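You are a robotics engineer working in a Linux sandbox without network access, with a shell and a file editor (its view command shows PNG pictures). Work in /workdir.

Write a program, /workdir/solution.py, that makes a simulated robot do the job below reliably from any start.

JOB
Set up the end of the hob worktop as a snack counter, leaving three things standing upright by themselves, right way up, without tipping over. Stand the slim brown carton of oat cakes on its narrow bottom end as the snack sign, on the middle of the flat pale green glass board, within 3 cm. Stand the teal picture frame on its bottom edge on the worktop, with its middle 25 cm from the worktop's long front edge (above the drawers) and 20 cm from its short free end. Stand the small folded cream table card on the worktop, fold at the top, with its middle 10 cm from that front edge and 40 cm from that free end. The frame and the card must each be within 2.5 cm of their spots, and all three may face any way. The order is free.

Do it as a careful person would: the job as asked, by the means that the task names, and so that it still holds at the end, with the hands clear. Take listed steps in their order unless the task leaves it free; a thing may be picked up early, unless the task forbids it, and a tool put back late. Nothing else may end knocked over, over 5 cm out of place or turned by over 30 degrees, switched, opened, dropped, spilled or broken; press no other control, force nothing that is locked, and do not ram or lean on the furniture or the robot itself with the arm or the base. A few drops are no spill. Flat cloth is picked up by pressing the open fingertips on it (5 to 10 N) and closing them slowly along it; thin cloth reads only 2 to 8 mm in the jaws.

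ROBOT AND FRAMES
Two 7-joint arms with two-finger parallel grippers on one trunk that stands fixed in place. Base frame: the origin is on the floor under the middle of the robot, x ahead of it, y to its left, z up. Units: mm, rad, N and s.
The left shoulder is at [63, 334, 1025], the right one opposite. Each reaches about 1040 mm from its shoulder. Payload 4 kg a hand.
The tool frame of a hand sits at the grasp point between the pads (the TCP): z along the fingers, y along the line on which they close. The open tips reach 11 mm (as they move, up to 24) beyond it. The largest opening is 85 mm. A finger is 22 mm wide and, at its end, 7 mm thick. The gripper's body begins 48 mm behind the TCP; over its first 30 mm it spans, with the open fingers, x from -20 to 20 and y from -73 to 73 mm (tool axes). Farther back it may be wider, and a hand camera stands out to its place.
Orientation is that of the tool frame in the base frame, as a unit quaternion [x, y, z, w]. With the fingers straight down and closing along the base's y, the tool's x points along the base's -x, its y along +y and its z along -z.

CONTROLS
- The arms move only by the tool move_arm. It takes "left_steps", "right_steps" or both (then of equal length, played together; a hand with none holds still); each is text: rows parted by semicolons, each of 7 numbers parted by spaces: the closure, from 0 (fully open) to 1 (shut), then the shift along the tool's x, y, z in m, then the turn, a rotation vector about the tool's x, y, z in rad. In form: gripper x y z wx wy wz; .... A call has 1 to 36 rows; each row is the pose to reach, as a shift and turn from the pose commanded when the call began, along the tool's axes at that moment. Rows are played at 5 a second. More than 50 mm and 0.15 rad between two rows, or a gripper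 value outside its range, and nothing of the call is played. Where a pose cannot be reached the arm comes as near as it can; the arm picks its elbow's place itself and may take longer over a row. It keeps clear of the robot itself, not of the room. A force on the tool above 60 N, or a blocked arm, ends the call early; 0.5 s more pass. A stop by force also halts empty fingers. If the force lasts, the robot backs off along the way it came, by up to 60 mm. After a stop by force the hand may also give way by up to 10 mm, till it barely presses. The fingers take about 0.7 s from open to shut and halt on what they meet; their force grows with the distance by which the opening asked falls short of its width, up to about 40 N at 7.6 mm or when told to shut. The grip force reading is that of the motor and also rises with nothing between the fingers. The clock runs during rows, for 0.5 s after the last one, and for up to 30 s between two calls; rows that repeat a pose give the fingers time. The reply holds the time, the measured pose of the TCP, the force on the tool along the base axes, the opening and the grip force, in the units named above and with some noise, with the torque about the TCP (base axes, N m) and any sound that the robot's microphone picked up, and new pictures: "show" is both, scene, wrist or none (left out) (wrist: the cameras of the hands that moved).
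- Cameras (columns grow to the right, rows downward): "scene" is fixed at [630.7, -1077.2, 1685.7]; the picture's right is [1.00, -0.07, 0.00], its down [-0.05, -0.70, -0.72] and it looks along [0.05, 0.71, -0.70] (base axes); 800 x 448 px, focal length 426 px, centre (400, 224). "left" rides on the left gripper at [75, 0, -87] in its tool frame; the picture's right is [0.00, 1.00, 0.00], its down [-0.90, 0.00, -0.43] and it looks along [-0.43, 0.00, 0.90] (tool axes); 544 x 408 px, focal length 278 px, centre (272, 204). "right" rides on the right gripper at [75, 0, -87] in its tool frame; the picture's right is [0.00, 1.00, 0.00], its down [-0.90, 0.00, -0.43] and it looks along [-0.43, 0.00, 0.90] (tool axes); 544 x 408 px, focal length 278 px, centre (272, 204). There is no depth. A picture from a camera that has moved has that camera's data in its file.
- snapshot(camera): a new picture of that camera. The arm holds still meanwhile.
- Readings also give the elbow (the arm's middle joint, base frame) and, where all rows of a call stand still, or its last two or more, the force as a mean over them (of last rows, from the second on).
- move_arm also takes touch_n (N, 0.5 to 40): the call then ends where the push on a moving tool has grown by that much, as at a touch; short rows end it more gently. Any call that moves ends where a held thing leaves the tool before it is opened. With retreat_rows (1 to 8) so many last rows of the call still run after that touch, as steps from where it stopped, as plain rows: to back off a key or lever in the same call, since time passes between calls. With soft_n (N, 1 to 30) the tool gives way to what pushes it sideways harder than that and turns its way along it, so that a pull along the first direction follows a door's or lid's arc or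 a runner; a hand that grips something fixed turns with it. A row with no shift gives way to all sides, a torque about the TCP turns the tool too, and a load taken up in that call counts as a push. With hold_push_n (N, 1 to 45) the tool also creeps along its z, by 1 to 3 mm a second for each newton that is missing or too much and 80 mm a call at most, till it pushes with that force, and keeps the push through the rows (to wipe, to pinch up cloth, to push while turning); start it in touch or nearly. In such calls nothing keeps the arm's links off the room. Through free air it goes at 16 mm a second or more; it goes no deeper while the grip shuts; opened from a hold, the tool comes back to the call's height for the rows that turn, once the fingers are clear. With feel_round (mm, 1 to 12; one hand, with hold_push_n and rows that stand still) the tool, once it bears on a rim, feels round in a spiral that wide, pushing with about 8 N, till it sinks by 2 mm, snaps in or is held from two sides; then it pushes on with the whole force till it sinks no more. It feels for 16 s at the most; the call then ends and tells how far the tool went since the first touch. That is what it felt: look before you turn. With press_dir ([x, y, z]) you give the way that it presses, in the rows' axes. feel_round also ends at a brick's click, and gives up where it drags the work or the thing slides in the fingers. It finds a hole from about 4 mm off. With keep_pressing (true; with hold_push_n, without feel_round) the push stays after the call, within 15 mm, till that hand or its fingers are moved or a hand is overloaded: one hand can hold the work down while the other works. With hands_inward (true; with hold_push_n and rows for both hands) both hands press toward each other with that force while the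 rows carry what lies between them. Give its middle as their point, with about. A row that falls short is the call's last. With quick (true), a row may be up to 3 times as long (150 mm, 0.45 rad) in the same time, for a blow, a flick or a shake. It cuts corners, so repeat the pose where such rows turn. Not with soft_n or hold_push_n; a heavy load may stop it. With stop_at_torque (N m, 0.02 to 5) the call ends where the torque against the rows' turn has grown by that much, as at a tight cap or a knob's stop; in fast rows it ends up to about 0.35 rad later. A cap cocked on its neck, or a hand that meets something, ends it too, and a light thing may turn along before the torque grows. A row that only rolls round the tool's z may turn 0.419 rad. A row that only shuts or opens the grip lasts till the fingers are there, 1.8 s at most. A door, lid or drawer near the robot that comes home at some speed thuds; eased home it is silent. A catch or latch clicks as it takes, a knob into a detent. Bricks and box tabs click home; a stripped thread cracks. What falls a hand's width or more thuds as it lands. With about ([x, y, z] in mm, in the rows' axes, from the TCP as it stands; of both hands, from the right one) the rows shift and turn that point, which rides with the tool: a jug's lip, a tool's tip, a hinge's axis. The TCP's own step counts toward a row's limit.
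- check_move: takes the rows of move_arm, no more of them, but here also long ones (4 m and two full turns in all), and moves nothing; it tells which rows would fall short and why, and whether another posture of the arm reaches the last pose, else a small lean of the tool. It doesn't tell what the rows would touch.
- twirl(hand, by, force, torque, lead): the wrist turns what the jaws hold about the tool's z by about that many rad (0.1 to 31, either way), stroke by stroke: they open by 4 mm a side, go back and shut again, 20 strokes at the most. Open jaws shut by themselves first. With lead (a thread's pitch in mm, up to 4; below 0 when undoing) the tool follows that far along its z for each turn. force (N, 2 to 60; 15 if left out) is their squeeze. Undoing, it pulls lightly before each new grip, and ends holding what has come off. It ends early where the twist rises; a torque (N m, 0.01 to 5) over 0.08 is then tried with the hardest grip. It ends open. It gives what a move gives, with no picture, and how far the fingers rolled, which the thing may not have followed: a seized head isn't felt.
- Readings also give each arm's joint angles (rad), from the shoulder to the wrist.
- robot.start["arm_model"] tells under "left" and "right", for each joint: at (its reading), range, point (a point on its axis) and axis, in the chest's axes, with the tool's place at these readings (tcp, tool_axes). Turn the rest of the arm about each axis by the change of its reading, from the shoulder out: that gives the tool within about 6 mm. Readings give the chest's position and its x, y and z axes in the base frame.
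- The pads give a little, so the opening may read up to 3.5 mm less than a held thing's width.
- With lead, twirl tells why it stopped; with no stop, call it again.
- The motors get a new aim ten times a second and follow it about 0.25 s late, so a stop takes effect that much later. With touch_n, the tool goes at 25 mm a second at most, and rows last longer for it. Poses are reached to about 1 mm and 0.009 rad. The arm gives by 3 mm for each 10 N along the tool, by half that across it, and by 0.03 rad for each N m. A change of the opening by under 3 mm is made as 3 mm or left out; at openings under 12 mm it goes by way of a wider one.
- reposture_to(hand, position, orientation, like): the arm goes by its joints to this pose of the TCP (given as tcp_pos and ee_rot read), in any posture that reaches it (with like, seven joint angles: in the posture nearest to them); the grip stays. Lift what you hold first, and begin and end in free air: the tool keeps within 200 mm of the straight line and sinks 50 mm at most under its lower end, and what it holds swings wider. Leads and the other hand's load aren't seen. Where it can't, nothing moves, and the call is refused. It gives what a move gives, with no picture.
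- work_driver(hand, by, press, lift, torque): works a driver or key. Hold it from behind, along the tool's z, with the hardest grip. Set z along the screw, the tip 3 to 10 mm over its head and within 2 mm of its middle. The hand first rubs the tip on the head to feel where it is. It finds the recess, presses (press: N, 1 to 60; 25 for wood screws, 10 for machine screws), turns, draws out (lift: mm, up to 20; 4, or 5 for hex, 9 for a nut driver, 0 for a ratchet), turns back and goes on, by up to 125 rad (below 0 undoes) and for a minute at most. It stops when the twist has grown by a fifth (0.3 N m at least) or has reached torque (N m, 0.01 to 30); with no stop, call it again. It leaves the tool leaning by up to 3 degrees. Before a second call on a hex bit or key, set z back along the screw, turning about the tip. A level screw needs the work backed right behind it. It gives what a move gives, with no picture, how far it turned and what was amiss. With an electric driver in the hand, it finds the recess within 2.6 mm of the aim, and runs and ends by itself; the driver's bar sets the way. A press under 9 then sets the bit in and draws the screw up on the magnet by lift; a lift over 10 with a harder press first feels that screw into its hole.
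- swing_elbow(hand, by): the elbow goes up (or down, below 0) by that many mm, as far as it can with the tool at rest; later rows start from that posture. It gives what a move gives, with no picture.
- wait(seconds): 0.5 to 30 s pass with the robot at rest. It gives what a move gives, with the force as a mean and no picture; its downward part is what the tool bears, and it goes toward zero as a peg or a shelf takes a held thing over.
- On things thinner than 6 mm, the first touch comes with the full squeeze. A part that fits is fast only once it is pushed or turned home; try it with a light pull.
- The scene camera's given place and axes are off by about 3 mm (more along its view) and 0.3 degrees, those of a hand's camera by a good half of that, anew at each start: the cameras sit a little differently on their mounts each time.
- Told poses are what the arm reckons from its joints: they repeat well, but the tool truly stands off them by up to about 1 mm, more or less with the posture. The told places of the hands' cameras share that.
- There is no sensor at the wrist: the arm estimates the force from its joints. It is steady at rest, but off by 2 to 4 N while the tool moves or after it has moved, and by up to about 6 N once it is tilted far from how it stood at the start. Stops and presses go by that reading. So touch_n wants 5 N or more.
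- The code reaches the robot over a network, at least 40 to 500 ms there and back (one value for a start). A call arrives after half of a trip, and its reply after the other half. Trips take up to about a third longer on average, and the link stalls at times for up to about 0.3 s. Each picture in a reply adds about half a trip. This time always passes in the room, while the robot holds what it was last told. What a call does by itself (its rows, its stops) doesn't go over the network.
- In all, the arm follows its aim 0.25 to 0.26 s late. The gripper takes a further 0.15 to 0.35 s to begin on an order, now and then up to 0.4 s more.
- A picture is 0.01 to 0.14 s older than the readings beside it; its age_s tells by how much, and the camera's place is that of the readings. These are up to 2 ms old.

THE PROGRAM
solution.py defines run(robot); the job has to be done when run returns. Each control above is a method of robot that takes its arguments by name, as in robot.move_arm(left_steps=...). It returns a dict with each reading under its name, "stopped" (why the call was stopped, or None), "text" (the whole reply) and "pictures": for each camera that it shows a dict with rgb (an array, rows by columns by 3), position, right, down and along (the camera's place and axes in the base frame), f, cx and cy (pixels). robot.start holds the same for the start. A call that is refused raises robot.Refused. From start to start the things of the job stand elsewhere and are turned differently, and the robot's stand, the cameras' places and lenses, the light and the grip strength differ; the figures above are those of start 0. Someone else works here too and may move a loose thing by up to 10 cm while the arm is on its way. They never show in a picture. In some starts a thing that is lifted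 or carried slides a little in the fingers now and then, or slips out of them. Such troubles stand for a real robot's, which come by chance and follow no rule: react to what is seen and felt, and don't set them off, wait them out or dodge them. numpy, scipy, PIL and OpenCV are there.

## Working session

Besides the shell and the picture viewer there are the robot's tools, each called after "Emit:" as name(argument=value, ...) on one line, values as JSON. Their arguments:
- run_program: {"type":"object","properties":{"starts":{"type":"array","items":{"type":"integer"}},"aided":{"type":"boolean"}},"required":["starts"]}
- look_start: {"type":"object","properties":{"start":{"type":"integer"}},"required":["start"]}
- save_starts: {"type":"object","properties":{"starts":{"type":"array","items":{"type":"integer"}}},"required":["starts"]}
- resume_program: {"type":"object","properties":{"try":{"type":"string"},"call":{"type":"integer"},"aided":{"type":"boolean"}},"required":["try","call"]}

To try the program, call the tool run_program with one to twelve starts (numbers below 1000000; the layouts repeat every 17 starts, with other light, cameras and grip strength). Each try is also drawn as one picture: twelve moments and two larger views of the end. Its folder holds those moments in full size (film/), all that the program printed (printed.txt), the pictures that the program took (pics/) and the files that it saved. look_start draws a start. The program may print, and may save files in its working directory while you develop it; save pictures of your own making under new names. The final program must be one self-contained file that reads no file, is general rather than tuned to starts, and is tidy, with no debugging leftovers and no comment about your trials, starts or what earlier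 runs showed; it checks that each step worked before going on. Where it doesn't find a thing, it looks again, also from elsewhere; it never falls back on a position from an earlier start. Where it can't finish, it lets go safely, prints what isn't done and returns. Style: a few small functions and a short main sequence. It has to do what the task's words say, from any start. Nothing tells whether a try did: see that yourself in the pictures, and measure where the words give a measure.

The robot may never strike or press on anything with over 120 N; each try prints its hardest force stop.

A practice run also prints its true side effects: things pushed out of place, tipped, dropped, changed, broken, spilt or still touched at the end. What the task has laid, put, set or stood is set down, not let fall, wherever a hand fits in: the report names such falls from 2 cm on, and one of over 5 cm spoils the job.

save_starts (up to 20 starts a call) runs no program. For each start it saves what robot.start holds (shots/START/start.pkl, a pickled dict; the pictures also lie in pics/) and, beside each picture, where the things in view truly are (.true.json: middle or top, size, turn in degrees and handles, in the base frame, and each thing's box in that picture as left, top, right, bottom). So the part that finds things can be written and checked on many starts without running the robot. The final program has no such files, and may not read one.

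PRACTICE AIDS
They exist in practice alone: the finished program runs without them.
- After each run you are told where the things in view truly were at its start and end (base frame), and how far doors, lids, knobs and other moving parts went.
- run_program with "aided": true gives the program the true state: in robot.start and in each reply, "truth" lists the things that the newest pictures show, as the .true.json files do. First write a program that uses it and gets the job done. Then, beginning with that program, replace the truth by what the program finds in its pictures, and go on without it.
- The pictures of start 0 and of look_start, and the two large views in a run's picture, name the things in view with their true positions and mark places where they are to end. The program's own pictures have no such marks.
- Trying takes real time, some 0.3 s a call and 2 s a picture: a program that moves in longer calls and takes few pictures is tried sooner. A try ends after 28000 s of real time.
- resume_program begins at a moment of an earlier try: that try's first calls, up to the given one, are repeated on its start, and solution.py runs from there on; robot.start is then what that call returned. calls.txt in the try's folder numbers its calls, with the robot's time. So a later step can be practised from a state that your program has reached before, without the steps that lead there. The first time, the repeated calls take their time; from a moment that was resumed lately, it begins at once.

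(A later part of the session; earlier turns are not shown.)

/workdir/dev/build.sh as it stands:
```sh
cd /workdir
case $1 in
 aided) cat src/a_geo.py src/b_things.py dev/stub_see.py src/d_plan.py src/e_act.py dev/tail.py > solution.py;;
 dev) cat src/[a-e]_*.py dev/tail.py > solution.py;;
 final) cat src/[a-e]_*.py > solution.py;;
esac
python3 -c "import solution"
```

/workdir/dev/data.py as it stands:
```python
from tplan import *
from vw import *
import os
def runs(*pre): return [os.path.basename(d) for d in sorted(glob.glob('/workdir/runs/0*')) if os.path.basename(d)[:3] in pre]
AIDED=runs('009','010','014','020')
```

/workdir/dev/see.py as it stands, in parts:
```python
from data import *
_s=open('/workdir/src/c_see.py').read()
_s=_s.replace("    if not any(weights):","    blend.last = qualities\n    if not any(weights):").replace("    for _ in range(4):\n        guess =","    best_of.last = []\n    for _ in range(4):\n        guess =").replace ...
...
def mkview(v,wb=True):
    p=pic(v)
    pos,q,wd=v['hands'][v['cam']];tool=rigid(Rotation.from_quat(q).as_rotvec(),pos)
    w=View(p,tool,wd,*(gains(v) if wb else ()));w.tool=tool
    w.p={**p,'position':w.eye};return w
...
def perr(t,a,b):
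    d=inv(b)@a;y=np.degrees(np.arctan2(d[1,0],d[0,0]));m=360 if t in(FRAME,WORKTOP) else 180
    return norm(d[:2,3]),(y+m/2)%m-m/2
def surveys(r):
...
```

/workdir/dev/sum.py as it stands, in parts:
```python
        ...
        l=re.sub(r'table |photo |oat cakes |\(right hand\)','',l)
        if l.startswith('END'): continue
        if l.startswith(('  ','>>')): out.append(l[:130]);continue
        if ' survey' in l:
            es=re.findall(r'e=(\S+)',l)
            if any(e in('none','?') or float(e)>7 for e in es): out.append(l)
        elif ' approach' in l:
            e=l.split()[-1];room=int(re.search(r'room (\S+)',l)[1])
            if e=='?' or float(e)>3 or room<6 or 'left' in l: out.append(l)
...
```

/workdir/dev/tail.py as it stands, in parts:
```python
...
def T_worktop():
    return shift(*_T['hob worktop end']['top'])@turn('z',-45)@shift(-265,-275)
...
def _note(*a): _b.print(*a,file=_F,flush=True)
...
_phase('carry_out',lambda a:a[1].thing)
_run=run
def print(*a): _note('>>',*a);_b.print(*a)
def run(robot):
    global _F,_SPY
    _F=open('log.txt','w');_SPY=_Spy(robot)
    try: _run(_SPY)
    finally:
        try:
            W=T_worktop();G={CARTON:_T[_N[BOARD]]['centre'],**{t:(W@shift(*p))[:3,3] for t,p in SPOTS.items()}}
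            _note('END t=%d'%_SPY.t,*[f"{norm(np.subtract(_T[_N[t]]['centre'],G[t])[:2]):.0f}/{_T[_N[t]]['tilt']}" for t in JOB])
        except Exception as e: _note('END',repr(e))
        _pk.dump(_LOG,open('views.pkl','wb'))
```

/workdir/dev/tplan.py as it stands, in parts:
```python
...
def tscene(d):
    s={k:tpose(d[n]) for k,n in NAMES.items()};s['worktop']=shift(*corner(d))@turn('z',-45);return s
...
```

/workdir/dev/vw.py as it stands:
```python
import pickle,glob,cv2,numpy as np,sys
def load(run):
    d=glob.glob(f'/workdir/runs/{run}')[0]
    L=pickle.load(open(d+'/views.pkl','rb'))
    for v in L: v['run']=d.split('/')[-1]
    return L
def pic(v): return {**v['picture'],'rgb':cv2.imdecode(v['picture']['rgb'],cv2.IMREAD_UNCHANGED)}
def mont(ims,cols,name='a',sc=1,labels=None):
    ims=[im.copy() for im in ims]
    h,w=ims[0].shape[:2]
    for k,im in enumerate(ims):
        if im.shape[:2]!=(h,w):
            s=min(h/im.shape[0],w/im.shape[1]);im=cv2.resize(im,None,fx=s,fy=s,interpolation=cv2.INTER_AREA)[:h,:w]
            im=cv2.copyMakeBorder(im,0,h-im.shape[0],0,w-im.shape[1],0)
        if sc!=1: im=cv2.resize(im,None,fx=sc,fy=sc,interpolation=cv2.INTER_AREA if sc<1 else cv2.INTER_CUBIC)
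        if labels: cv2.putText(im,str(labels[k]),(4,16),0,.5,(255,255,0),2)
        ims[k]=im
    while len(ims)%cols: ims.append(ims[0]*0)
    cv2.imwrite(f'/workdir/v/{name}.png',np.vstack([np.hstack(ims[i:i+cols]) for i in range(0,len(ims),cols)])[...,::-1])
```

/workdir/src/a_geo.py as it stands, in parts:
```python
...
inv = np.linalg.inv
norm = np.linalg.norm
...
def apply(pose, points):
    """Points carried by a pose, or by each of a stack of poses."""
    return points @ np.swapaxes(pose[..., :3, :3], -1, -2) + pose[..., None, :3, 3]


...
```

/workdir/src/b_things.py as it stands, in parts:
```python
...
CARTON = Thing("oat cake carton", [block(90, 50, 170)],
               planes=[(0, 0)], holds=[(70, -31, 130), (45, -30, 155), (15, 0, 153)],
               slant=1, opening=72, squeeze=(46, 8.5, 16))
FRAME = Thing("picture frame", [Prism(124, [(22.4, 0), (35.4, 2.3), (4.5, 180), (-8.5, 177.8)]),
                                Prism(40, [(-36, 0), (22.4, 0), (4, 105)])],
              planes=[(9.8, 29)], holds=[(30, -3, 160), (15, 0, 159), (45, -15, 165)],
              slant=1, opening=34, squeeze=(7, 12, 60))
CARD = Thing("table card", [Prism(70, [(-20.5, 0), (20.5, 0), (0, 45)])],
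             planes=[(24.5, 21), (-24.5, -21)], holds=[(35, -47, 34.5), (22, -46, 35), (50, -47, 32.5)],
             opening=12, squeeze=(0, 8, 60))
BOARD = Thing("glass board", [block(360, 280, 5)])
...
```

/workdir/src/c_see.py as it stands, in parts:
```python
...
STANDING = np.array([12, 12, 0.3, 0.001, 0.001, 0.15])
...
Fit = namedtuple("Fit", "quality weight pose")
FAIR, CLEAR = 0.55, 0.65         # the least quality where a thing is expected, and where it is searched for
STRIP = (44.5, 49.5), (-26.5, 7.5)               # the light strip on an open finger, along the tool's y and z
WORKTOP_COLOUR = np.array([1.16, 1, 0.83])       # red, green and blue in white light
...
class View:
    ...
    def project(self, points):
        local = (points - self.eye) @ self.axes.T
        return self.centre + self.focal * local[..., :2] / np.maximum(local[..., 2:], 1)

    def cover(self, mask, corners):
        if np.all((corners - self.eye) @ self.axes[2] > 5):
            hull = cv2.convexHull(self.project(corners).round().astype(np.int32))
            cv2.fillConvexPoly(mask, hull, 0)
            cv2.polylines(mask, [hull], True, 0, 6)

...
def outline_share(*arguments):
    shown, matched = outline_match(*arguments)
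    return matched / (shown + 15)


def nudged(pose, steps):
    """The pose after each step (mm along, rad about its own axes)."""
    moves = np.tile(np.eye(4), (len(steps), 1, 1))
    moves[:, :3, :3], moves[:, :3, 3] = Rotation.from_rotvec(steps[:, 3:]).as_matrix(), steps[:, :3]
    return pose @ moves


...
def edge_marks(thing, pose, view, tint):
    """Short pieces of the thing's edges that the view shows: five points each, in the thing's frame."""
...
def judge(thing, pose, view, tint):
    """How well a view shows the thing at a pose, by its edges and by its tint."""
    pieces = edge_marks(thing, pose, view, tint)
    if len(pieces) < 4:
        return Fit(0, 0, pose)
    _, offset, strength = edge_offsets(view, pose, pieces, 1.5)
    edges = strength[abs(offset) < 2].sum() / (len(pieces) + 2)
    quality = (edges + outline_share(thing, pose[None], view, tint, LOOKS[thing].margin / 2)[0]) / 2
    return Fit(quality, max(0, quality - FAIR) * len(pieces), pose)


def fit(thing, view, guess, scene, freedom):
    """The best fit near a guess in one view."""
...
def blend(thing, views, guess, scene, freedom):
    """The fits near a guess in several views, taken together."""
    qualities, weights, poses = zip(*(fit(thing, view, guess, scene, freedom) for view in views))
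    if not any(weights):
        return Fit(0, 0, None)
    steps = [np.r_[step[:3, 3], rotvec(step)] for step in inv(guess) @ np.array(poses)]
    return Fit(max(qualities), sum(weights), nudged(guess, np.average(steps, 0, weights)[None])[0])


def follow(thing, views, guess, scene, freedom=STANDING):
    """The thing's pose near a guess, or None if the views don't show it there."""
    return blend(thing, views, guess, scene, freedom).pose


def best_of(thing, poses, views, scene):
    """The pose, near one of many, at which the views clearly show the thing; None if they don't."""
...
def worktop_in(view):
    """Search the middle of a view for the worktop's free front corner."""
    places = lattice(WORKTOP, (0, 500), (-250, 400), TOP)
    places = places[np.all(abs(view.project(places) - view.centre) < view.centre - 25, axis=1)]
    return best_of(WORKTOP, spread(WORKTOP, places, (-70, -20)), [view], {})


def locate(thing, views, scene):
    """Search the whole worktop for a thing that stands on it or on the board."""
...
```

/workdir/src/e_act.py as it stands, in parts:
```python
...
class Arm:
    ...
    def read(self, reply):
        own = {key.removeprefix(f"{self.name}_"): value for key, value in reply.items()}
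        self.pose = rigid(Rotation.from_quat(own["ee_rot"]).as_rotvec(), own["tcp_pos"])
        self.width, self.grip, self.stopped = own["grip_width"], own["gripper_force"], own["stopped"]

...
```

```bash
cd /workdir; grep -A3 -B3 "STOP" runs/027_start16/log.txt | cut -c1-140; cd dev; cat > /tmp/y.py <<'E'
from see import *
r='027_start1025'
S=surveys(r)[-1];W=[mkview(v) for v in S];T=tscene(S[-1]['truth']);print(len(S))
sc={k:v for k,v in T.items() if k is not CARD}
for w in W:
    tint=w.tint(CARD,sc);f=fit(CARD,w,T[CARD],sc,STANDING);pc=edge_marks(CARD,f.pose,w,tint)
    print(round(f.quality,2),len(pc),np.round(perr(CARD,f.pose,T[CARD]),1),'tint',outline_share(CARD,f.pose[None],w,tint,2.5).round(2))
p=locate(CARD,W,sc);print(p is None)
for pose,wt,q in best_of.last: print(None if pose is None else (inv(T['worktop'])@pose)[:2,3].round(),round(wt,1),np.round(q,2))
ims=[]
for w in W:
    c=w.project(T[CARD][None,:3,3]+(0,0,20))[0].astype(int);x,y=np.clip(c-(80,60),0,(384,288))
    ims.append(w.p['rgb'][y:y+120,x:x+160])
for w in W:
    c=w.project(T[CARD][None,:3,3]+(0,0,20))[0].astype(int);x,y=np.clip(c-(80,60),0,(384,288))
    t=np.nan_to_num(w.tint(CARD,sc))[y:y+120,x:x+160];ims.append(np.uint8(np.clip(60+t*50,0,255))[...,None].repeat(3,2))
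mont(ims,6,sc=1.4)
E
PYTHONPATH=. python3 /tmp/y.py
```

```text
148 t=191 approach table card ('right', 0) room 15 legs 1 e 1.5
151 t=194 grip table card 0.0 1.1 20.5
162 t=202 carry table card True [7.  0.7] 20.7 (9, 10.0)
  STOP 163 ['set_down', 'table card'] stopped in row 4 (right hand): the force on the tool changed by as much as was asked; the commanded po
165 t=207 set_down table card -5.9 (0, 0.0)
173 t=217 survey  arton [813. 133.] e=1.0 frame [198. 252.] e=2.6  card [393. 104.] e=0.8 board [811. 133.] e=3.8
END t=217 2/0 5/0 10/0Traceback (most recent call last):
  File "/tmp/y.py", line 1, in <module>
    from see import *
  File "/workdir/dev/see.py", line 1, in <module>
    from data import *
  File "/workdir/dev/data.py", line 1, in <module>
    from tplan import *
  File "/workdir/dev/tplan.py", line 2, in <module>
    from common import *
  File "/workdir/dev/common.py", line 18, in <module>
    import cv2
ModuleNotFoundError: No module named 'cv2'
```

View /workdir/v/a.png

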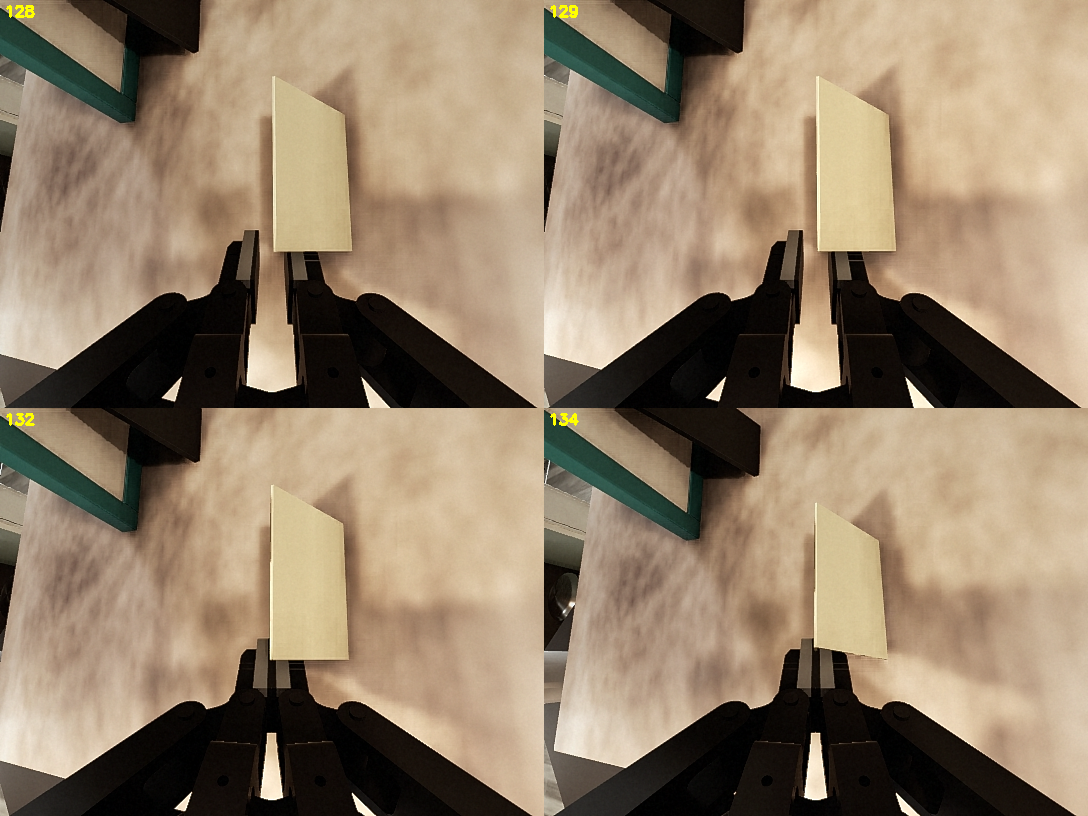

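```bash
cd /workdir/dev; cp /tmp/y.py t_one.py; python3 t_one.py
```

```text
6
0.57 10 [ 2.2 -2.8] tint [0.38]
0.56 11 [ 1.  -0.4] tint [0.42]
0.31 6 [5.3 5.2] tint [0.21]
0.61 12 [ 0.2 -0.8] tint [0.57]
0.62 12 [ 1.7 -0.6] tint [0.53]
0.65 9 [ 0.5 -1.3] tint [0.55]
True
[399. 106.] 2.7 [0.57 0.56 0.35 0.61 0.62 0.65]
None 0 [0.14 0.29 0.34 0.   0.21 0.22]
None 0 [0.23 0.19 0.3  0.   0.22 0.25]
[399. 107.] 2.8 [0.57 0.56 0.27 0.61 0.62 0.65]
```

View /workdir/v/a.png

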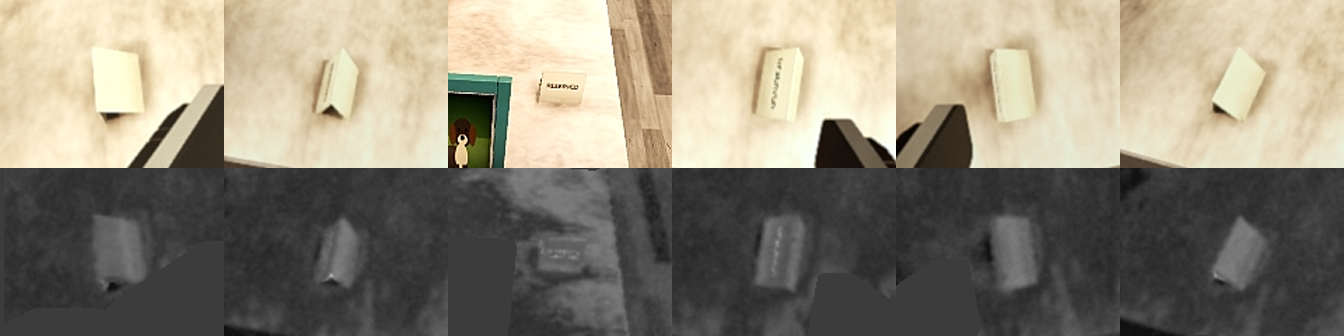

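```bash
cd /workdir/dev; cat > t_card.py <<'E'
from see import *
import see
out=[]
part=int(sys.argv[1])
for r in runs('024','026','027')[part::2]:
    SS=surveys(r)
    for k,S in enumerate(SS):
        if k not in(0,len(SS)-2,len(SS)-1): continue
        W=[mkview(v) for v in S];T=tscene(S[-1]['truth']);sc={k:v for k,v in T.items() if k is not CARD}
        blend(CARD,W,T[CARD],sc,STANDING);tq=blend.last
        for w in W: w.cover(w.free,apply(T[CARD],CARD.parts[0].corners*1.2))
        locate(CARD,W,sc)
        out.append((r,k,tq,[(None if p is None else (inv(T['worktop'])@p)[:2,3].round(),q) for p,wt,q in best_of.last]))
pickle.dump(out,open(f'/tmp/card{part}.pkl','wb'))
E
(OMP_NUM_THREADS=1 python3 t_card.py 0 & OMP_NUM_THREADS=1 python3 t_card.py 1; wait); cat > t_card2.py <<'E'
import pickle,numpy as np
O=sum([pickle.load(open(f'/tmp/card{p}.pkl','rb')) for p in(0,1)],[]);print(len(O))
for base in(.55,.5,.45,.4):
    ev=lambda q:base+np.maximum(0,np.array(q)-base).sum()
    print(base,'true',np.sort([ev(o[2][:3]) for o in O])[:6].round(2),'false',np.sort([max(ev(q) for p,q in o[3]) for o in O])[-6:].round(2))
for o in sorted(O,key=lambda o:max(o[2][:3]))[:6]: print(o[0],o[1],np.round(o[2],2))
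for o in sorted(O,key=lambda o:-max(max(q) for p,q in o[3]))[:6]: p,q=max(o[3],key=lambda f:max(f[1]));print(o[0],o[1],p,np.round(q,2))
E
python3 t_card2.py
```

```text
84
0.55 true [0.58 0.69 0.69 0.72 0.72 0.75] false [0.57 0.59 0.59 0.6  0.61 0.64]
0.5 true [0.63 0.72 0.72 0.74 0.77 0.77] false [0.57 0.59 0.59 0.6  0.61 0.64]
0.45 true [0.68 0.73 0.74 0.77 0.78 0.79] false [0.57 0.59 0.59 0.6  0.63 0.64]
0.4 true [0.73 0.78 0.79 0.8  0.82 0.83] false [0.57 0.59 0.59 0.64 0.64 0.68]
027_start1025 3 [0.57 0.56 0.31 0.61 0.62 0.65]
027_start1020 4 [0.62 0.49 0.62 0.72]
026_start11 3 [0.59 0.65 0.53]
026_start12 3 [0.68 0.69 0.61]
026_start6 3 [0.7  0.66 0.33]
026_start14 4 [0.7  0.66 0.54]
024_start0 0 [400.  22.] [0.   0.2  0.64]
026_start14 0 [532.  26.] [0.48 0.34 0.61]
026_start7 0 [276.  23.] [0.   0.44 0.6 ]
024_start2 2 [688.  23.] [0.59 0.   0.  ]
026_start7 2 [684.  24.] [0.59 0.   0.  ]
024_start2 0 [717.  23.] [0.57 0.   0.  ]
```

```bash
cd /workdir && python3 - <<'E'
s=open('src/c_see.py').read()
s=s.replace('''FAIR, CLEAR = 0.55, 0.65         # the least quality where a thing is expected, and where it is searched for
''','''# The least quality that counts in one view, that will do where a thing is expected, and where it is searched for.
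FAINT, FAIR, CLEAR = 0.45, 0.55, 0.66
''')
s=s.replace("max(0, quality - FAIR) * len(pieces)","max(0, quality - FAINT) ** 2 * len(pieces)")
s=s.replace('''    """The fits near a guess in several views, taken together."""''','''    """The fits near a guess in several views, taken together: views that agree add to the quality."""''')
s=s.replace('''    return Fit(max(qualities), sum(weights), nudged(guess, np.average(steps, 0, weights)[None])[0])
''','''    quality = FAINT + sum(max(0, quality - FAINT) for quality in qualities)
    return Fit(quality, sum(weights), nudged(guess, np.average(steps, 0, weights)[None])[0])
''')
s=s.replace('''    return blend(thing, views, guess, scene, freedom).pose
''','''    found = blend(thing, views, guess, scene, freedom)
    return found.pose if found.quality > FAIR else None
''')
open('src/c_see.py','w').write(s)
s=open('dev/tail.py').read()
s=s.replace("_run=run","""_Q={};_blend=blend
def blend(thing,*a):
    r=_blend(thing,*a)
    if _PH[0] in('approach','carry'): _Q.setdefault((_PH[0][0],thing.name[-5:].strip()),[]).append(round(float(r.quality),2))
    return r
_run=run""")
s=s.replace("            W=T_worktop()","            _note('Q',{k:sorted(v)[:3] for k,v in _Q.items()})\n            W=T_worktop()")
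open('dev/tail.py','w').write(s)
s=open('dev/sum.py').read()
s=s.replace("        if l.startswith('END'): continue\n","""        if l.startswith('END'): continue
        if l.startswith('Q '):
            low={''.join(k):v for k,v in eval(l[2:]).items() if any(.5<q<.68 for q in v)}
            if low: out.append(f'Q {low}')
            continue
        if 'no longer' in l or 'slid in' in l: out[-1:]=[(out[-1] if out else '')+' >>'];continue
""")
open('dev/sum.py','w').write(s)
E
cat dev/t_loc.py; cat > dev/t_loc2.py <<'E'
from see import *
part=int(sys.argv[1]);E={}
for r in runs(*sys.argv[2:])[part::2]:
    L=load(r);v=L[0];p=worktop_in(mkview(v));T=tscene(v['truth'])
    E.setdefault('top',[]).append(99 if p is None else norm((inv(T['worktop'])@p)[:2,3]-(0,4)))
    SS=surveys(r)
    for S in SS[:1]+SS[-1:]:
        W=[mkview(v) for v in S[:3]];T=tscene(S[-1]['truth']);sc={'worktop':p}
        for t in(FRAME,BOARD,CARTON,CARD):
            q=locate(t,W,sc)
            if q is not None: sc[t]=q
            e=99 if q is None else perr(t,q,T[t])[0];E.setdefault(t.name,[]).append(e)
            if e>6: print(r,t.name,round(e,1))
for k,v in E.items(): print(k,len(v),np.percentile(v,[50,90,100]).round(1))
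E
cd dev; (OMP_NUM_THREADS=1 python3 t_loc2.py 0 026 027 & OMP_NUM_THREADS=1 python3 t_loc2.py 1 026 027; wait)
```

```text
from see import *
def erase(w,t,T):
    m=np.ones_like(w.free)
    for part in t.parts: w.cover(m,apply(T[t],part.corners))
    u=copy.copy(w);u.free=w.free*cv2.erode(m,np.ones((5,5),np.uint8));return u
import copy
if __name__=='__main__':
  E={};R=NEW if len(sys.argv)<2 else runs(*sys.argv[1:])
  for r in R:
    SS=surveys(r)
    for k,S in enumerate(SS):
        if k not in(0,len(SS)//2,len(SS)-1): continue
        ws=[mkview(v) for v in S];T=tscene(S[-1]['truth']);sc={'worktop':T['worktop']}
        for t in (FRAME,BOARD,CARTON,CARD):
            locate(t,[erase(w,t,T) for w in ws],sc);a=max(best_of.last,key=lambda f:f[1])
            t0=time.time();p=locate(t,ws,sc)
            if p is None: print(r,k,t.name,'NONE');sc[t]=T[t];continue
            sc[t]=p;e=perr(t,p,T[t])
            F=sorted(best_of.last,key=lambda f:-f[1]);f=F[0]
            wrong=max([g[1] for g in F if g[0] is not None and(perr(t,g[0],T[t])[0]>15 or abs(perr(t,g[0],T[t])[1])>15)],default=0)
            E.setdefault(t.name,[]).append([e[0],abs(e[1]),f[1],max(f[2]),wrong,a[1],time.time()-t0])
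            if e[0]>5 or abs(e[1])>4 or f[1]<.3 or wrong>f[1]*.7: print(r[-4:],k,t.name[-5:],'%.1f %.1f'%e,np.round(f[2],2),'wrong %.2f'%wrong)
            if a[1]>.05: print('   absent',r[-4:],k,t.name[-5:],(inv(T['worktop'])@a[0])[:2,3].round(),np.round(a[2],2))
  print('pos yaw sum best wrong absent time; min/50/90/max')
  for n,e in E.items(): print(n,len(e),np.percentile(e,[0,50,90,100],axis=0).T.round(2).tolist())
top 12 [1.3 3.1 3.5]
picture frame 24 [1.3 2.8 3.7]
glass board 24 [2.9 3.7 5.2]
oat cake carton 24 [1.1 2.4 3.1]
table card 24 [1.5 2.7 3.3]
top 12 [1.3 2.9 4.4]
picture frame 24 [2.1 3.6 4. ]
glass board 24 [2.6 4.1 5.3]
oat cake carton 24 [1.8 3.2 5.9]
table card 24 [1.3 2.8 3.9]
```

```bash
cd /workdir && sh dev/build.sh dev; rm -rf runs/00[0-8]_*/pics runs/0*/film/ 2>/dev/null
```

```text
(no output)
```

Emit:
run_program(starts=[2000,2001,2002,2003,2004,2005,2006,2007,2008,2009,2010,2011], aided=true)

```text
start 2000: the program ran to its end; ended at 223 s after 167 calls; force stops 0; side effects: none; picture: runs/028_start2000/film.png
truly, at the start (base frame, mm): oat cakes box middle [746.0, -268.0, 995.0], turned -135.0 degrees; glass worktop saver middle [937.0, -392.0, 912.0], turned -135.0 degrees; photo frame middle [674.0, -122.0, 1000.0], turned -135.0 degrees; hob worktop end top [601.0, 85.0, 910.0], turned -45.0 degrees; table card middle [494.0, -28.0, 933.0], turned -135.0 degrees
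truly, at the end (base frame, mm): oat cakes box middle [933.0, -391.0, 1000.0], turned -155.0 degrees; glass worktop saver middle [937.0, -392.0, 912.0], turned -135.0 degrees; photo frame middle [543.0, 116.0, 1000.0], turned -134.0 degrees; hob worktop end top [601.0, 85.0, 910.0], turned -45.0 degrees; table card middle [576.0, -133.0, 933.0], turned -129.0 degrees
truly, parts that move: kettle switch turns from 0 (shut) to 14 (open) degrees: 0 at the start, 0 to 0 on the way, 0 at the end; milk frother start button slides from 0 (shut) to 4 (open) mm: -0 at the start, -0 to -0 on the way, -0 at the end; end unit top drawer slides from 0 (shut) to 492 (open) mm: 0 at the start, 0 to 0 on the way, 0 at the end
Looking again: the table card is no longer where it was.

start 2001: the program ran to its end; ended at 209 s after 185 calls; force stops 0; side effects: none; picture: runs/028_start2001/film.png
truly, at the start (base frame, mm): oat cakes box middle [735.0, -157.0, 995.0], turned -135.0 degrees; glass worktop saver middle [937.0, -392.0, 912.0], turned -135.0 degrees; photo frame middle [653.0, -101.0, 1000.0], turned -135.0 degrees; hob worktop end top [601.0, 85.0, 910.0], turned -45.0 degrees; table card middle [461.0, 201.0, 933.0], turned -135.0 degrees
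truly, at the end (base frame, mm): oat cakes box middle [933.0, -394.0, 1000.0], turned -155.0 degrees; glass worktop saver middle [937.0, -392.0, 912.0], turned -135.0 degrees; photo frame middle [540.0, 117.0, 1000.0], turned -136.0 degrees; hob worktop end top [601.0, 85.0, 910.0], turned -45.0 degrees; table card middle [574.0, -130.0, 933.0], turned -137.0 degrees
truly, parts that move: milk frother start button slides from 0 (shut) to 4 (open) mm: -0 at the start, -0 to -0 on the way, -0 at the end; kettle switch turns from 0 (shut) to 14 (open) degrees: 0 at the start, 0 to 0 on the way, 0 at the end
Looking again: the table card is no longer where it was.

start 2002: the program ran to its end; ended at 209 s after 183 calls; force stops 0; side effects: none; picture: runs/028_start2002/film.png
truly, at the start (base frame, mm): oat cakes box middle [707.0, -216.0, 995.0], turned -135.0 degrees; glass worktop saver middle [906.0, -429.0, 912.0], turned 41.0 degrees; photo frame middle [665.0, -153.0, 1000.0], turned -135.0 degrees; hob worktop end top [601.0, 85.0, 910.0], turned -45.0 degrees; table card middle [544.0, -16.0, 933.0], turned -135.0 degrees; cocoa jug middle [657.0, 374.0, 945.0], turned -135.0 degrees
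truly, at the end (base frame, mm): oat cakes box middle [903.0, -429.0, 1000.0], turned -155.0 degrees; glass worktop saver middle [906.0, -429.0, 912.0], turned 41.0 degrees; photo frame middle [540.0, 117.0, 1000.0], turned -135.0 degrees; hob worktop end top [601.0, 85.0, 910.0], turned -45.0 degrees; table card middle [575.0, -131.0, 933.0], turned -135.0 degrees
truly, parts that move: milk frother start button slides from 0 (shut) to 4 (open) mm: -0 at the start, -0 to -0 on the way, -0 at the end; kettle switch turns from 0 (shut) to 14 (open) degrees: 0 at the start, 0 to 0 on the way, 0 at the end; end unit top drawer slides from 0 (shut) to 492 (open) mm: 0 at the start, 0 to 0 on the way, 0 at the end
Looking again: the table card is no longer where it was.

start 2003: the program ran to its end; ended at 256 s after 194 calls; force stops 0; side effects: none; picture: runs/028_start2003/film.png
truly, at the start (base frame, mm): oat cakes box middle [744.0, -269.0, 995.0], turned -135.0 degrees; glass worktop saver middle [972.0, -357.0, 912.0], turned -135.0 degrees; photo frame middle [709.0, -81.0, 1000.0], turned -135.0 degrees; hob worktop end top [636.0, 120.0, 910.0], turned -45.0 degrees; table card middle [497.0, -2.0, 933.0], turned -135.0 degrees
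truly, at the end (base frame, mm): oat cakes box middle [970.0, -359.0, 1000.0], turned -155.0 degrees; glass worktop saver middle [972.0, -357.0, 912.0], turned -135.0 degrees; photo frame middle [573.0, 149.0, 1000.0], turned -136.0 degrees; hob worktop end top [636.0, 120.0, 910.0], turned -45.0 degrees; table card middle [607.0, -100.0, 933.0], turned -135.0 degrees
truly, parts that move: milk frother start button slides from 0 (shut) to 4 (open) mm: -0 at the start, -0 to -0 on the way, -0 at the end
Looking again: the picture frame slid in the fingers.
Looking again: the table card is no longer where it was.

start 2004: the program ran to its end; ended at 178 s after 158 calls; force stops 0; side effects: none; picture: runs/028_start2004/film.png
truly, at the start (base frame, mm): oat cakes box middle [811.0, -227.0, 995.0], turned -135.0 degrees; glass worktop saver middle [945.0, -467.0, 912.0], turned -131.0 degrees; photo frame middle [692.0, -147.0, 1000.0], turned -135.0 degrees; hob worktop end top [601.0, 85.0, 910.0], turned -45.0 degrees; table card middle [559.0, -24.0, 933.0], turned -135.0 degrees
truly, at the end (base frame, mm): oat cakes box middle [942.0, -468.0, 1000.0], turned -155.0 degrees; glass worktop saver middle [945.0, -467.0, 912.0], turned -131.0 degrees; photo frame middle [540.0, 119.0, 1000.0], turned -135.0 degrees; hob worktop end top [601.0, 85.0, 910.0], turned -45.0 degrees; table card middle [576.0, -129.0, 933.0], turned -133.0 degrees
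truly, parts that move: milk frother start button slides from 0 (shut) to 4 (open) mm: -0 at the start, -0 to -0 on the way, -0 at the end; kettle switch turns from 0 (shut) to 14 (open) degrees: 0 at the start, 0 to 0 on the way, 0 at the end; end unit top drawer slides from 0 (shut) to 492 (open) mm: 0 at the start, 0 to 0 on the way, 0 at the end

start 2005: the program ran to its end; ended at 245 s after 188 calls; force stops 0; side effects: none; picture: runs/028_start2005/film.png
truly, at the start (base frame, mm): oat cakes box middle [761.0, -35.0, 995.0], turned -135.0 degrees; glass worktop saver middle [928.0, -366.0, 912.0], turned -47.0 degrees; photo frame middle [616.0, 1.0, 1000.0], turned -135.0 degrees; hob worktop end top [636.0, 120.0, 910.0], turned -45.0 degrees; table card middle [507.0, 22.0, 933.0], turned -135.0 degrees
truly, at the end (base frame, mm): oat cakes box middle [926.0, -365.0, 1000.0], turned -156.0 degrees; glass worktop saver middle [928.0, -366.0, 912.0], turned -47.0 degrees; photo frame middle [575.0, 150.0, 1000.0], turned -135.0 degrees; hob worktop end top [636.0, 120.0, 910.0], turned -45.0 degrees; table card middle [610.0, -96.0, 933.0], turned -135.0 degrees
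truly, parts that move: milk frother start button slides from 0 (shut) to 4 (open) mm: -0 at the start, -0 to -0 on the way, -0 at the end; kettle switch turns from 0 (shut) to 14 (open) degrees: 0 at the start, 0 to 0 on the way, 0 at the end
Looking again: the picture frame slid in the fingers.

start 2006: the program ran to its end; ended at 186 s after 179 calls; force stops 0; side effects: none; picture: runs/028_start2006/film.png
truly, at the start (base frame, mm): oat cakes box middle [724.0, -158.0, 995.0], turned -135.0 degrees; glass worktop saver middle [909.0, -504.0, 912.0], turned 56.0 degrees; photo frame middle [542.0, -132.0, 1000.0], turned -135.0 degrees; hob worktop end top [601.0, 14.0, 910.0], turned -45.0 degrees; table card middle [482.0, 137.0, 933.0], turned -135.0 degrees; cocoa jug middle [657.0, 304.0, 945.0], turned -135.0 degrees
truly, at the end (base frame, mm): oat cakes box middle [907.0, -505.0, 1000.0], turned -155.0 degrees; glass worktop saver middle [909.0, -504.0, 912.0], turned 56.0 degrees; photo frame middle [538.0, 46.0, 1000.0], turned -135.0 degrees; hob worktop end top [601.0, 14.0, 910.0], turned -45.0 degrees; table card middle [578.0, -199.0, 933.0], turned -121.0 degrees
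truly, parts that move: milk frother start button slides from 0 (shut) to 4 (open) mm: -0 at the start, -0 to -0 on the way, -0 at the end; kettle switch turns from 0 (shut) to 14 (open) degrees: 0 at the start, 0 to 0 on the way, 0 at the end; end unit top drawer slides from 0 (shut) to 492 (open) mm: 0 at the start, 0 to 0 on the way, 0 at the end
Looking again: the table card slid in the fingers.

start 2007: the program ran to its end; ended at 178 s after 153 calls; force stops 0; side effects: none; picture: runs/028_start2007/film.png
truly, at the start (base frame, mm): oat cakes box middle [740.0, -172.0, 995.0], turned -135.0 degrees; glass worktop saver middle [861.0, -399.0, 912.0], turned 39.0 degrees; photo frame middle [641.0, -136.0, 1000.0], turned -135.0 degrees; hob worktop end top [636.0, 50.0, 910.0], turned -45.0 degrees; table card middle [565.0, -90.0, 933.0], turned -135.0 degrees; cocoa jug middle [692.0, 339.0, 945.0], turned -135.0 degrees
truly, at the end (base frame, mm): oat cakes box middle [859.0, -400.0, 1000.0], turned -135.0 degrees; glass worktop saver middle [861.0, -399.0, 912.0], turned 39.0 degrees; photo frame middle [574.0, 84.0, 1000.0], turned -135.0 degrees; hob worktop end top [636.0, 50.0, 910.0], turned -45.0 degrees; table card middle [611.0, -164.0, 933.0], turned -136.0 degrees
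truly, parts that move: milk frother start button slides from 0 (shut) to 4 (open) mm: -0 at the start, -0 to -0 on the way, -0 at the end; kettle switch turns from 0 (shut) to 14 (open) degrees: 0 at the start, 0 to 0 on the way, 0 at the end; end unit top drawer slides from 0 (shut) to 492 (open) mm: 0 at the start, 0 to 0 on the way, 0 at the end

start 2008: the program ran to its end; ended at 428 s after 342 calls; force stops 0; side effects: none; picture: runs/028_start2008/film.png
truly, at the start (base frame, mm): oat cakes box middle [739.0, -149.0, 995.0], turned -135.0 degrees; glass worktop saver middle [937.0, -392.0, 912.0], turned -135.0 degrees; photo frame middle [570.0, -15.0, 1000.0], turned -135.0 degrees; hob worktop end top [601.0, 85.0, 910.0], turned -45.0 degrees; table card middle [364.0, 22.0, 933.0], turned -135.0 degrees
truly, at the end (base frame, mm): oat cakes box middle [490.0, -60.0, 995.0], turned -33.0 degrees; glass worktop saver middle [937.0, -392.0, 912.0], turned -135.0 degrees; photo frame middle [539.0, 118.0, 1000.0], turned -135.0 degrees; hob worktop end top [601.0, 85.0, 910.0], turned -45.0 degrees; table card middle [574.0, -130.0, 933.0], turned -135.0 degrees
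truly, parts that move: kettle switch turns from 0 (shut) to 14 (open) degrees: 0 at the start, 0 to 0 on the way, 0 at the end; milk frother start button slides from 0 (shut) to 4 (open) mm: -0 at the start, -0 to -0 on the way, -0 at the end; end unit top drawer slides from 0 (shut) to 492 (open) mm: 0 at the start, 0 to 0 on the way, 0 at the end
Looking again: the oat cake carton slid in the fingers.
Looking again: the oat cake carton slid in the fingers.
Looking again: the oat cake carton slid in the fingers.
Looking again: the picture frame slid in the fingers.
Looking again: the oat cake carton slid in the fingers.
Looking again: the right arm refused a move: it found no way there; nothing moved.
Looking again: the right arm refused a move: it found no way there; nothing moved.
Looking again: the right arm refused a move: it found no way there; nothing moved.
Not done: the oat cake carton was not seen standing on its spot.

start 2009: the program ran to its end; ended at 276 s after 194 calls; force stops 0; side effects: none; picture: runs/028_start2009/film.png
truly, at the start (base frame, mm): oat cakes box middle [600.0, -236.0, 995.0], turned -135.0 degrees; glass worktop saver middle [904.0, -398.0, 912.0], turned 51.0 degrees; photo frame middle [667.0, -131.0, 1000.0], turned -135.0 degrees; hob worktop end top [601.0, 85.0, 910.0], turned -45.0 degrees; table card middle [426.0, -52.0, 933.0], turned -135.0 degrees; cocoa jug middle [657.0, 374.0, 945.0], turned -135.0 degrees; mobile phone middle [834.0, -14.0, 914.0], turned -115.0 degrees
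truly, at the end (base frame, mm): oat cakes box middle [904.0, -399.0, 1000.0], turned -155.0 degrees; glass worktop saver middle [904.0, -398.0, 912.0], turned 51.0 degrees; photo frame middle [540.0, 118.0, 1000.0], turned -135.0 degrees; hob worktop end top [601.0, 85.0, 910.0], turned -45.0 degrees; table card middle [574.0, -129.0, 933.0], turned -135.0 degrees
truly, parts that move: end unit top drawer slides from 0 (shut) to 492 (open) mm: 0 at the start, 0 to 0 on the way, 0 at the end
Looking again: the oat cake carton slid in the fingers.

start 2010: the program ran to its end; ended at 233 s after 177 calls; force stops 0; side effects: none; picture: runs/028_start2010/film.png
truly, at the start (base frame, mm): oat cakes box middle [718.0, -202.0, 995.0], turned -135.0 degrees; glass worktop saver middle [940.0, -448.0, 912.0], turned 58.0 degrees; photo frame middle [539.0, -41.0, 1000.0], turned -135.0 degrees; hob worktop end top [601.0, 85.0, 910.0], turned -45.0 degrees; table card middle [643.0, -60.0, 933.0], turned -135.0 degrees
truly, at the end (base frame, mm): oat cakes box middle [938.0, -449.0, 1000.0], turned -155.0 degrees; glass worktop saver middle [940.0, -448.0, 912.0], turned 58.0 degrees; photo frame middle [545.0, 121.0, 1000.0], turned -134.0 degrees; hob worktop end top [601.0, 85.0, 910.0], turned -45.0 degrees; table card middle [581.0, -129.0, 933.0], turned -135.0 degrees
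truly, parts that move: kettle switch turns from 0 (shut) to 14 (open) degrees: 0 at the start, 0 to 0 on the way, 0 at the end; milk frother start button slides from 0 (shut) to 4 (open) mm: -0 at the start, -0 to -0 on the way, -0 at the end; end unit top drawer slides from 0 (shut) to 492 (open) mm: 0 at the start, 0 to 0 on the way, 0 at the end
Looking again: the picture frame slid in the fingers.

start 2011: the program ran to its end; ended at 289 s after 270 calls; force stops 0; side effects: none; picture: runs/028_start2011/film.png
truly, at the start (base frame, mm): oat cakes box middle [829.0, -175.0, 995.0], turned -135.0 degrees; glass worktop saver middle [961.0, -443.0, 912.0], turned 42.0 degrees; photo frame middle [666.0, -168.0, 1000.0], turned -135.0 degrees; hob worktop end top [601.0, 85.0, 910.0], turned -45.0 degrees; table card middle [390.0, 125.0, 933.0], turned -135.0 degrees; cocoa jug middle [657.0, 374.0, 945.0], turned -135.0 degrees; mobile phone middle [834.0, -14.0, 914.0], turned -115.0 degrees
truly, at the end (base frame, mm): oat cakes box middle [959.0, -444.0, 1000.0], turned -155.0 degrees; glass worktop saver middle [961.0, -443.0, 912.0], turned 42.0 degrees; photo frame middle [542.0, 115.0, 1000.0], turned -136.0 degrees; hob worktop end top [601.0, 85.0, 910.0], turned -45.0 degrees; table card middle [575.0, -132.0, 933.0], turned -112.0 degrees
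truly, parts that move: kettle switch turns from 0 (shut) to 14 (open) degrees: 0 at the start, 0 to 0 on the way, 0 at the end; milk frother start button slides from 0 (shut) to 4 (open) mm: -0 at the start, -0 to -0 on the way, -0 at the end; end unit top drawer slides from 0 (shut) to 492 (open) mm: 0 at the start, 0 to 0 on the way, 0 at the end
Looking again: the picture frame slid in the fingers.
Looking again: the picture frame slid in the fingers.
Looking again: the table card slid in the fingers.
```

```bash
cd /workdir; python3 dev/sum.py 028
```

```text
2000 END t=221 4/0 6/0 3/0 moves 3
      CHANGED card [ 39. -75.   0.] yaw -131.0 tilt 0 in ['approach', 'card'] call 123 >>
2001 END t=208 4/0 5/0 4/0 moves 3
      CHANGED card [-43. -37.   0.] yaw -135.0 tilt 0 in ['approach', 'card'] call 120
      CHANGED card [-31. -26.   0.] yaw -136.0 tilt 0 in ['withdraw', 'card'] call 122 >>
2002 END t=208 3/0 5/0 4/0 moves 3
    26 t=40 approach box ('right', 0) room 5 legs 1 e 0.8
      CHANGED card [18. 43.  0.] yaw -135.0 tilt 0 in ['approach', 'card'] call 129
      CHANGED card [4. 9. 0.] yaw -135.0 tilt 0 in ['approach', 'card'] call 130
      CHANGED card [ 6. 15.  0.] yaw -134.0 tilt 0 in ['withdraw', 'card'] call 131 >>
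2003 END t=255 3/0 1/0 1/0 moves 4
    80 t=105 carry frame False [14.7  0.3] 15.7 (0, 0.0) >>
      CHANGED card [ 52. -49.   0.] yaw -135.0 tilt 0 in ['approach', 'card'] call 148 >>
2004 END t=177 3/0 6/0 6/0 moves 3
2005 END t=244 2/0 3/0 4/0 moves 4
    90 t=117 carry frame False [14.7  1.1] 13.4 (1, 0.0) >>
2006 END t=185 2/0 4/0 8/0 moves 3
    168 t=172 carry card False [11.5  4. ] 37.2 (6, 14.0) >>
    Q {'acard': [0.66, 0.7, 0.72]}
2007 END t=177 2/0 6/0 6/0 moves 3
2008 END t=427 557/0 5/0 4/0 moves 8
    31 t=42 carry box False [21.3  0.4] 10.0 (0, 0.0) >>
    63 t=79 carry box False [24.2  4.4] 11.1 (0, 0.0) >>
    93 t=115 carry box False [23.3  2.6] 10.3 (0, 0.0) >>
    125 t=156 carry frame False [16.8  1.3] 19.2 (1, 0.0) >>
    271 t=321 carry box False [10.2  0.9] 9.9 (6, 11.0)
    272 t=323 set_down box 1.9 (7, 0.0)
      CHANGED box [ 0. -8. -5.] yaw -75.0 tilt 0 in ['withdraw', 'box'] call 273 >>
    295 t=356 approach box ('left', 5) room 15 legs 1 e 0.8
    >> Looking again: the right arm refused a move: it found no way there; nothing moved.
    >> Looking again: the right arm refused a move: it found no way there; nothing moved.
    >> Looking again: the right arm refused a move: it found no way there; nothing moved.
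    >> Not done: the oat cake carton was not seen standing on its spot.
2009 END t=275 1/0 5/0 5/0 moves 4
    31 t=52 carry box False [21.4  1.4] 13.0 (0, 0.0) >>
2010 END t=231 2/0 11/0 10/0 moves 4
    3 t=2 find_worktop  [226.7  84.8 910. ] -44.88 e [ 0.4 10.2]
    92 t=116 carry frame False [9.7 0.9] 27.2 (0, 12.0) >>
2011 END t=288 2/0 5/0 3/0 moves 6
    86 t=94 carry frame False [15.   1.9] 16.5 (1, 0.0) >>
    117 t=129 carry frame False [16.1  1. ] 22.7 (1, 0.0) >>
    204 t=221 carry card False [0.7 0.3] 0.1 (7, 0.0)
      STOP 205 ['set_down', 'card'] stopped in row 4 : the force on the tool changed by as much as was asked; the commanded pose now l >>
```

```bash
cd /workdir; cut -c1-150 runs/028_start2008/log.txt | grep -v "^>>"; cd dev;  python3 - <<'E'
from vw import *
L=[v for v in load('028_start2008') if v['phase'][0]=='carry' and v['call']<130]
for v in L: t=v['truth'][v['phase'][1]];print(v['call'],v['hands']['right'][0],v['hands']['right'][2],t['centre'],t['tilt'],t['yaw'],t['foot_top_z'])
E
```

```text
3 t=2 find_worktop  [220.7  81.4 910. ] -44.88 e [-1.4  3.5]
11 t=18 survey  arton [530. 201.] e=2.0 frame [316. 176.] e=2.4  card [144.  57.] e=2.1 board [840. 167.] e=3.3
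25 t=37 approach oat cakes box ('right', 0) room 15 legs 1 e 1.1
28 t=40 grip oat cakes box 46.0 48.7 8.7
31 t=42 carry oat cakes box False [21.3  0.4] 10.0 (0, 0.0)
32 t=42 set_down oat cakes box -2.2 (0, 0.0)
41 t=54 survey  arton [531. 198.] e=2.3 frame [315. 176.] e=2.2  card [143.  58.] e=1.3 board [840. 167.] e=3.7
55 t=72 approach oat cakes box ('right', 0) room 15 legs 1 e 0.9
58 t=75 grip oat cakes box 46.0 48.4 9.9
63 t=79 carry oat cakes box False [24.2  4.4] 11.1 (0, 0.0)
64 t=80 set_down oat cakes box -3.9 (0, 0.0)
73 t=92 survey  arton [556. 193.] e=1.5 frame [315. 177.] e=1.2  card [144.  58.] e=1.0 board [840. 167.] e=3.8
87 t=110 approach oat cakes box ('right', 0) room 15 legs 1 e 1.3
90 t=113 grip oat cakes box 46.0 48.4 10.0
93 t=115 carry oat cakes box False [23.3  2.6] 10.3 (0, 0.0)
94 t=116 set_down oat cakes box -3.0 (0, 0.0)
103 t=128 survey  arton [557. 191.] e=2.0 frame [315. 177.] e=1.2  card [143.  58.] e=1.1 board [840. 167.] e=3.9
117 t=149 approach photo frame ('right', 0) room 15 legs 1 e 1.4
120 t=152 grip photo frame 7.0 13.6 25.3
125 t=156 carry photo frame False [16.8  1.3] 19.2 (1, 0.0)
127 t=158 set_down photo frame 2.0 (0, 0.0)
136 t=170 survey  arton [557. 191.] e=2.0 frame [290. 193.] e=1.1  card [143.  58.] e=1.0 board [841. 167.] e=3.6
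150 t=191 approach photo frame ('right', 0) room 15 legs 1 e 1.4
153 t=194 grip photo frame 7.0 13.6 25.3
164 t=201 carry photo frame True [1.3 0.3] 26.0 (0, 18.0)
165 t=204 set_down photo frame 0.3 (0, 0.0)
174 t=217 survey  arton [557. 191.] e=1.8 frame [198. 249.] e=2.4  card [144.  58.] e=0.8 board [841. 167.] e=3.6
188 t=239 approach table card ('right', 2) room 15 legs 1 e 0.5
191 t=241 grip table card 0.0 1.2 21.8
214 t=257 carry table card True [0.5 0.6] 22.0 (0, 18.0)
217 t=260 set_down table card -0.9 (0, 0.0)
225 t=272 survey  arton [556. 191.] e=1.7 frame [198. 249.] e=2.5  card [400.  98.] e=1.1 board [841. 167.] e=3.6
239 t=296 approach oat cakes box ('right', 2) room 15 legs 2 e 0.9
242 t=299 grip oat cakes box 46.0 48.4 9.6
271 t=321 carry oat cakes box False [10.2  0.9] 9.9 (6, 11.0)
272 t=323 set_down oat cakes box 1.9 (7, 0.0)
  CHANGED oat cakes box [ 0. -8. -5.] yaw -75.0 tilt 0 in ['withdraw', 'oat cakes box'] call 273
281 t=334 survey  arton [291. 137.] e=0.8 frame [198. 248.] e=3.0  card [400.  99.] e=0.8 board [839. 167.] e=3.9
295 t=356 approach oat cakes box ('left', 5) room 15 legs 1 e 0.8
298 t=361 grip oat cakes box 46.0 48.4 9.9
313 t=372 carry oat cakes box True [1.2 0.2] 9.5 (1, 18.0)
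314 t=375 set_down oat cakes box -0.8 (0, 0.0)
324 t=389 survey  arton [291.  89.] e=0.6 frame [198. 249.] e=2.2  card [400.  99.] e=0.5 board [840. 167.] e=3.5
329 t=402 survey  arton [291.  89.] e=0.8 frame [198. 249.] e=2.1  card [400.  98.] e=1.2 board [840. 167.] e=3.5
334 t=414 survey  arton [291.  89.] e=0.9 frame [198. 249.] e=2.1  card [400.  99.] e=1.0 board [840. 167.] e=3.4
339 t=427 survey  arton [291.  89.] e=0.9 frame [198. 249.] e=2.0  card [400.  99.] e=1.0 board [840. 167.] e=3.5
Q {('a', 'arton'): [0.89, 0.89, 0.9], ('c', 'arton'): [0.75, 0.78, 0.79], ('a', 'frame'): [0.95, 0.95, 0.95], ('c', 'frame'): [0.92, 0.93, 0.93], ('a'
END t=427 557/0 5/0 4/0
29 [717.3, -170.8, 1038.6] 48.7 [739.0, -149.0, 995.0] 0 -135.0 [910.0, 1080.0]
31 [717.2, -171.3, 1058.8] 48.4 [738.0, -151.0, 995.0] 0 -136.0 [910.0, 1080.0]
59 [715.7, -173.1, 1039.7] 48.4 [738.0, -151.0, 995.0] 0 -136.0 [910.0, 1080.0]
61 [715.6, -173.2, 1057.3] 48.4 [738.0, -151.0, 1012.0] 0 -136.0 [927.0, 1098.0]
63 [731.9, -193.1, 1059.1] 48.7 [752.0, -175.0, 995.0] 0 -137.0 [910.0, 1080.0]
91 [729.8, -193.6, 1039.7] 48.4 [753.0, -173.0, 995.0] 0 -138.0 [910.0, 1080.0]
93 [730.1, -192.9, 1059.3] 48.4 [750.0, -175.0, 995.0] 0 -137.0 [910.0, 1080.0]
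121 [566.7, -17.2, 1068.4] 13.6 [570.0, -16.0, 1000.0] 0 -135.0 [910.0, 1090.0]
123 [567.3, -17.3, 1086.2] 13.6 [570.0, -16.0, 1018.0] 0 -135.0 [928.0, 1108.0]
125 [560.4, 9.3, 1086.5] 13.9 [563.0, 13.0, 1000.0] 1 -134.0 [910.0, 1091.0]
```

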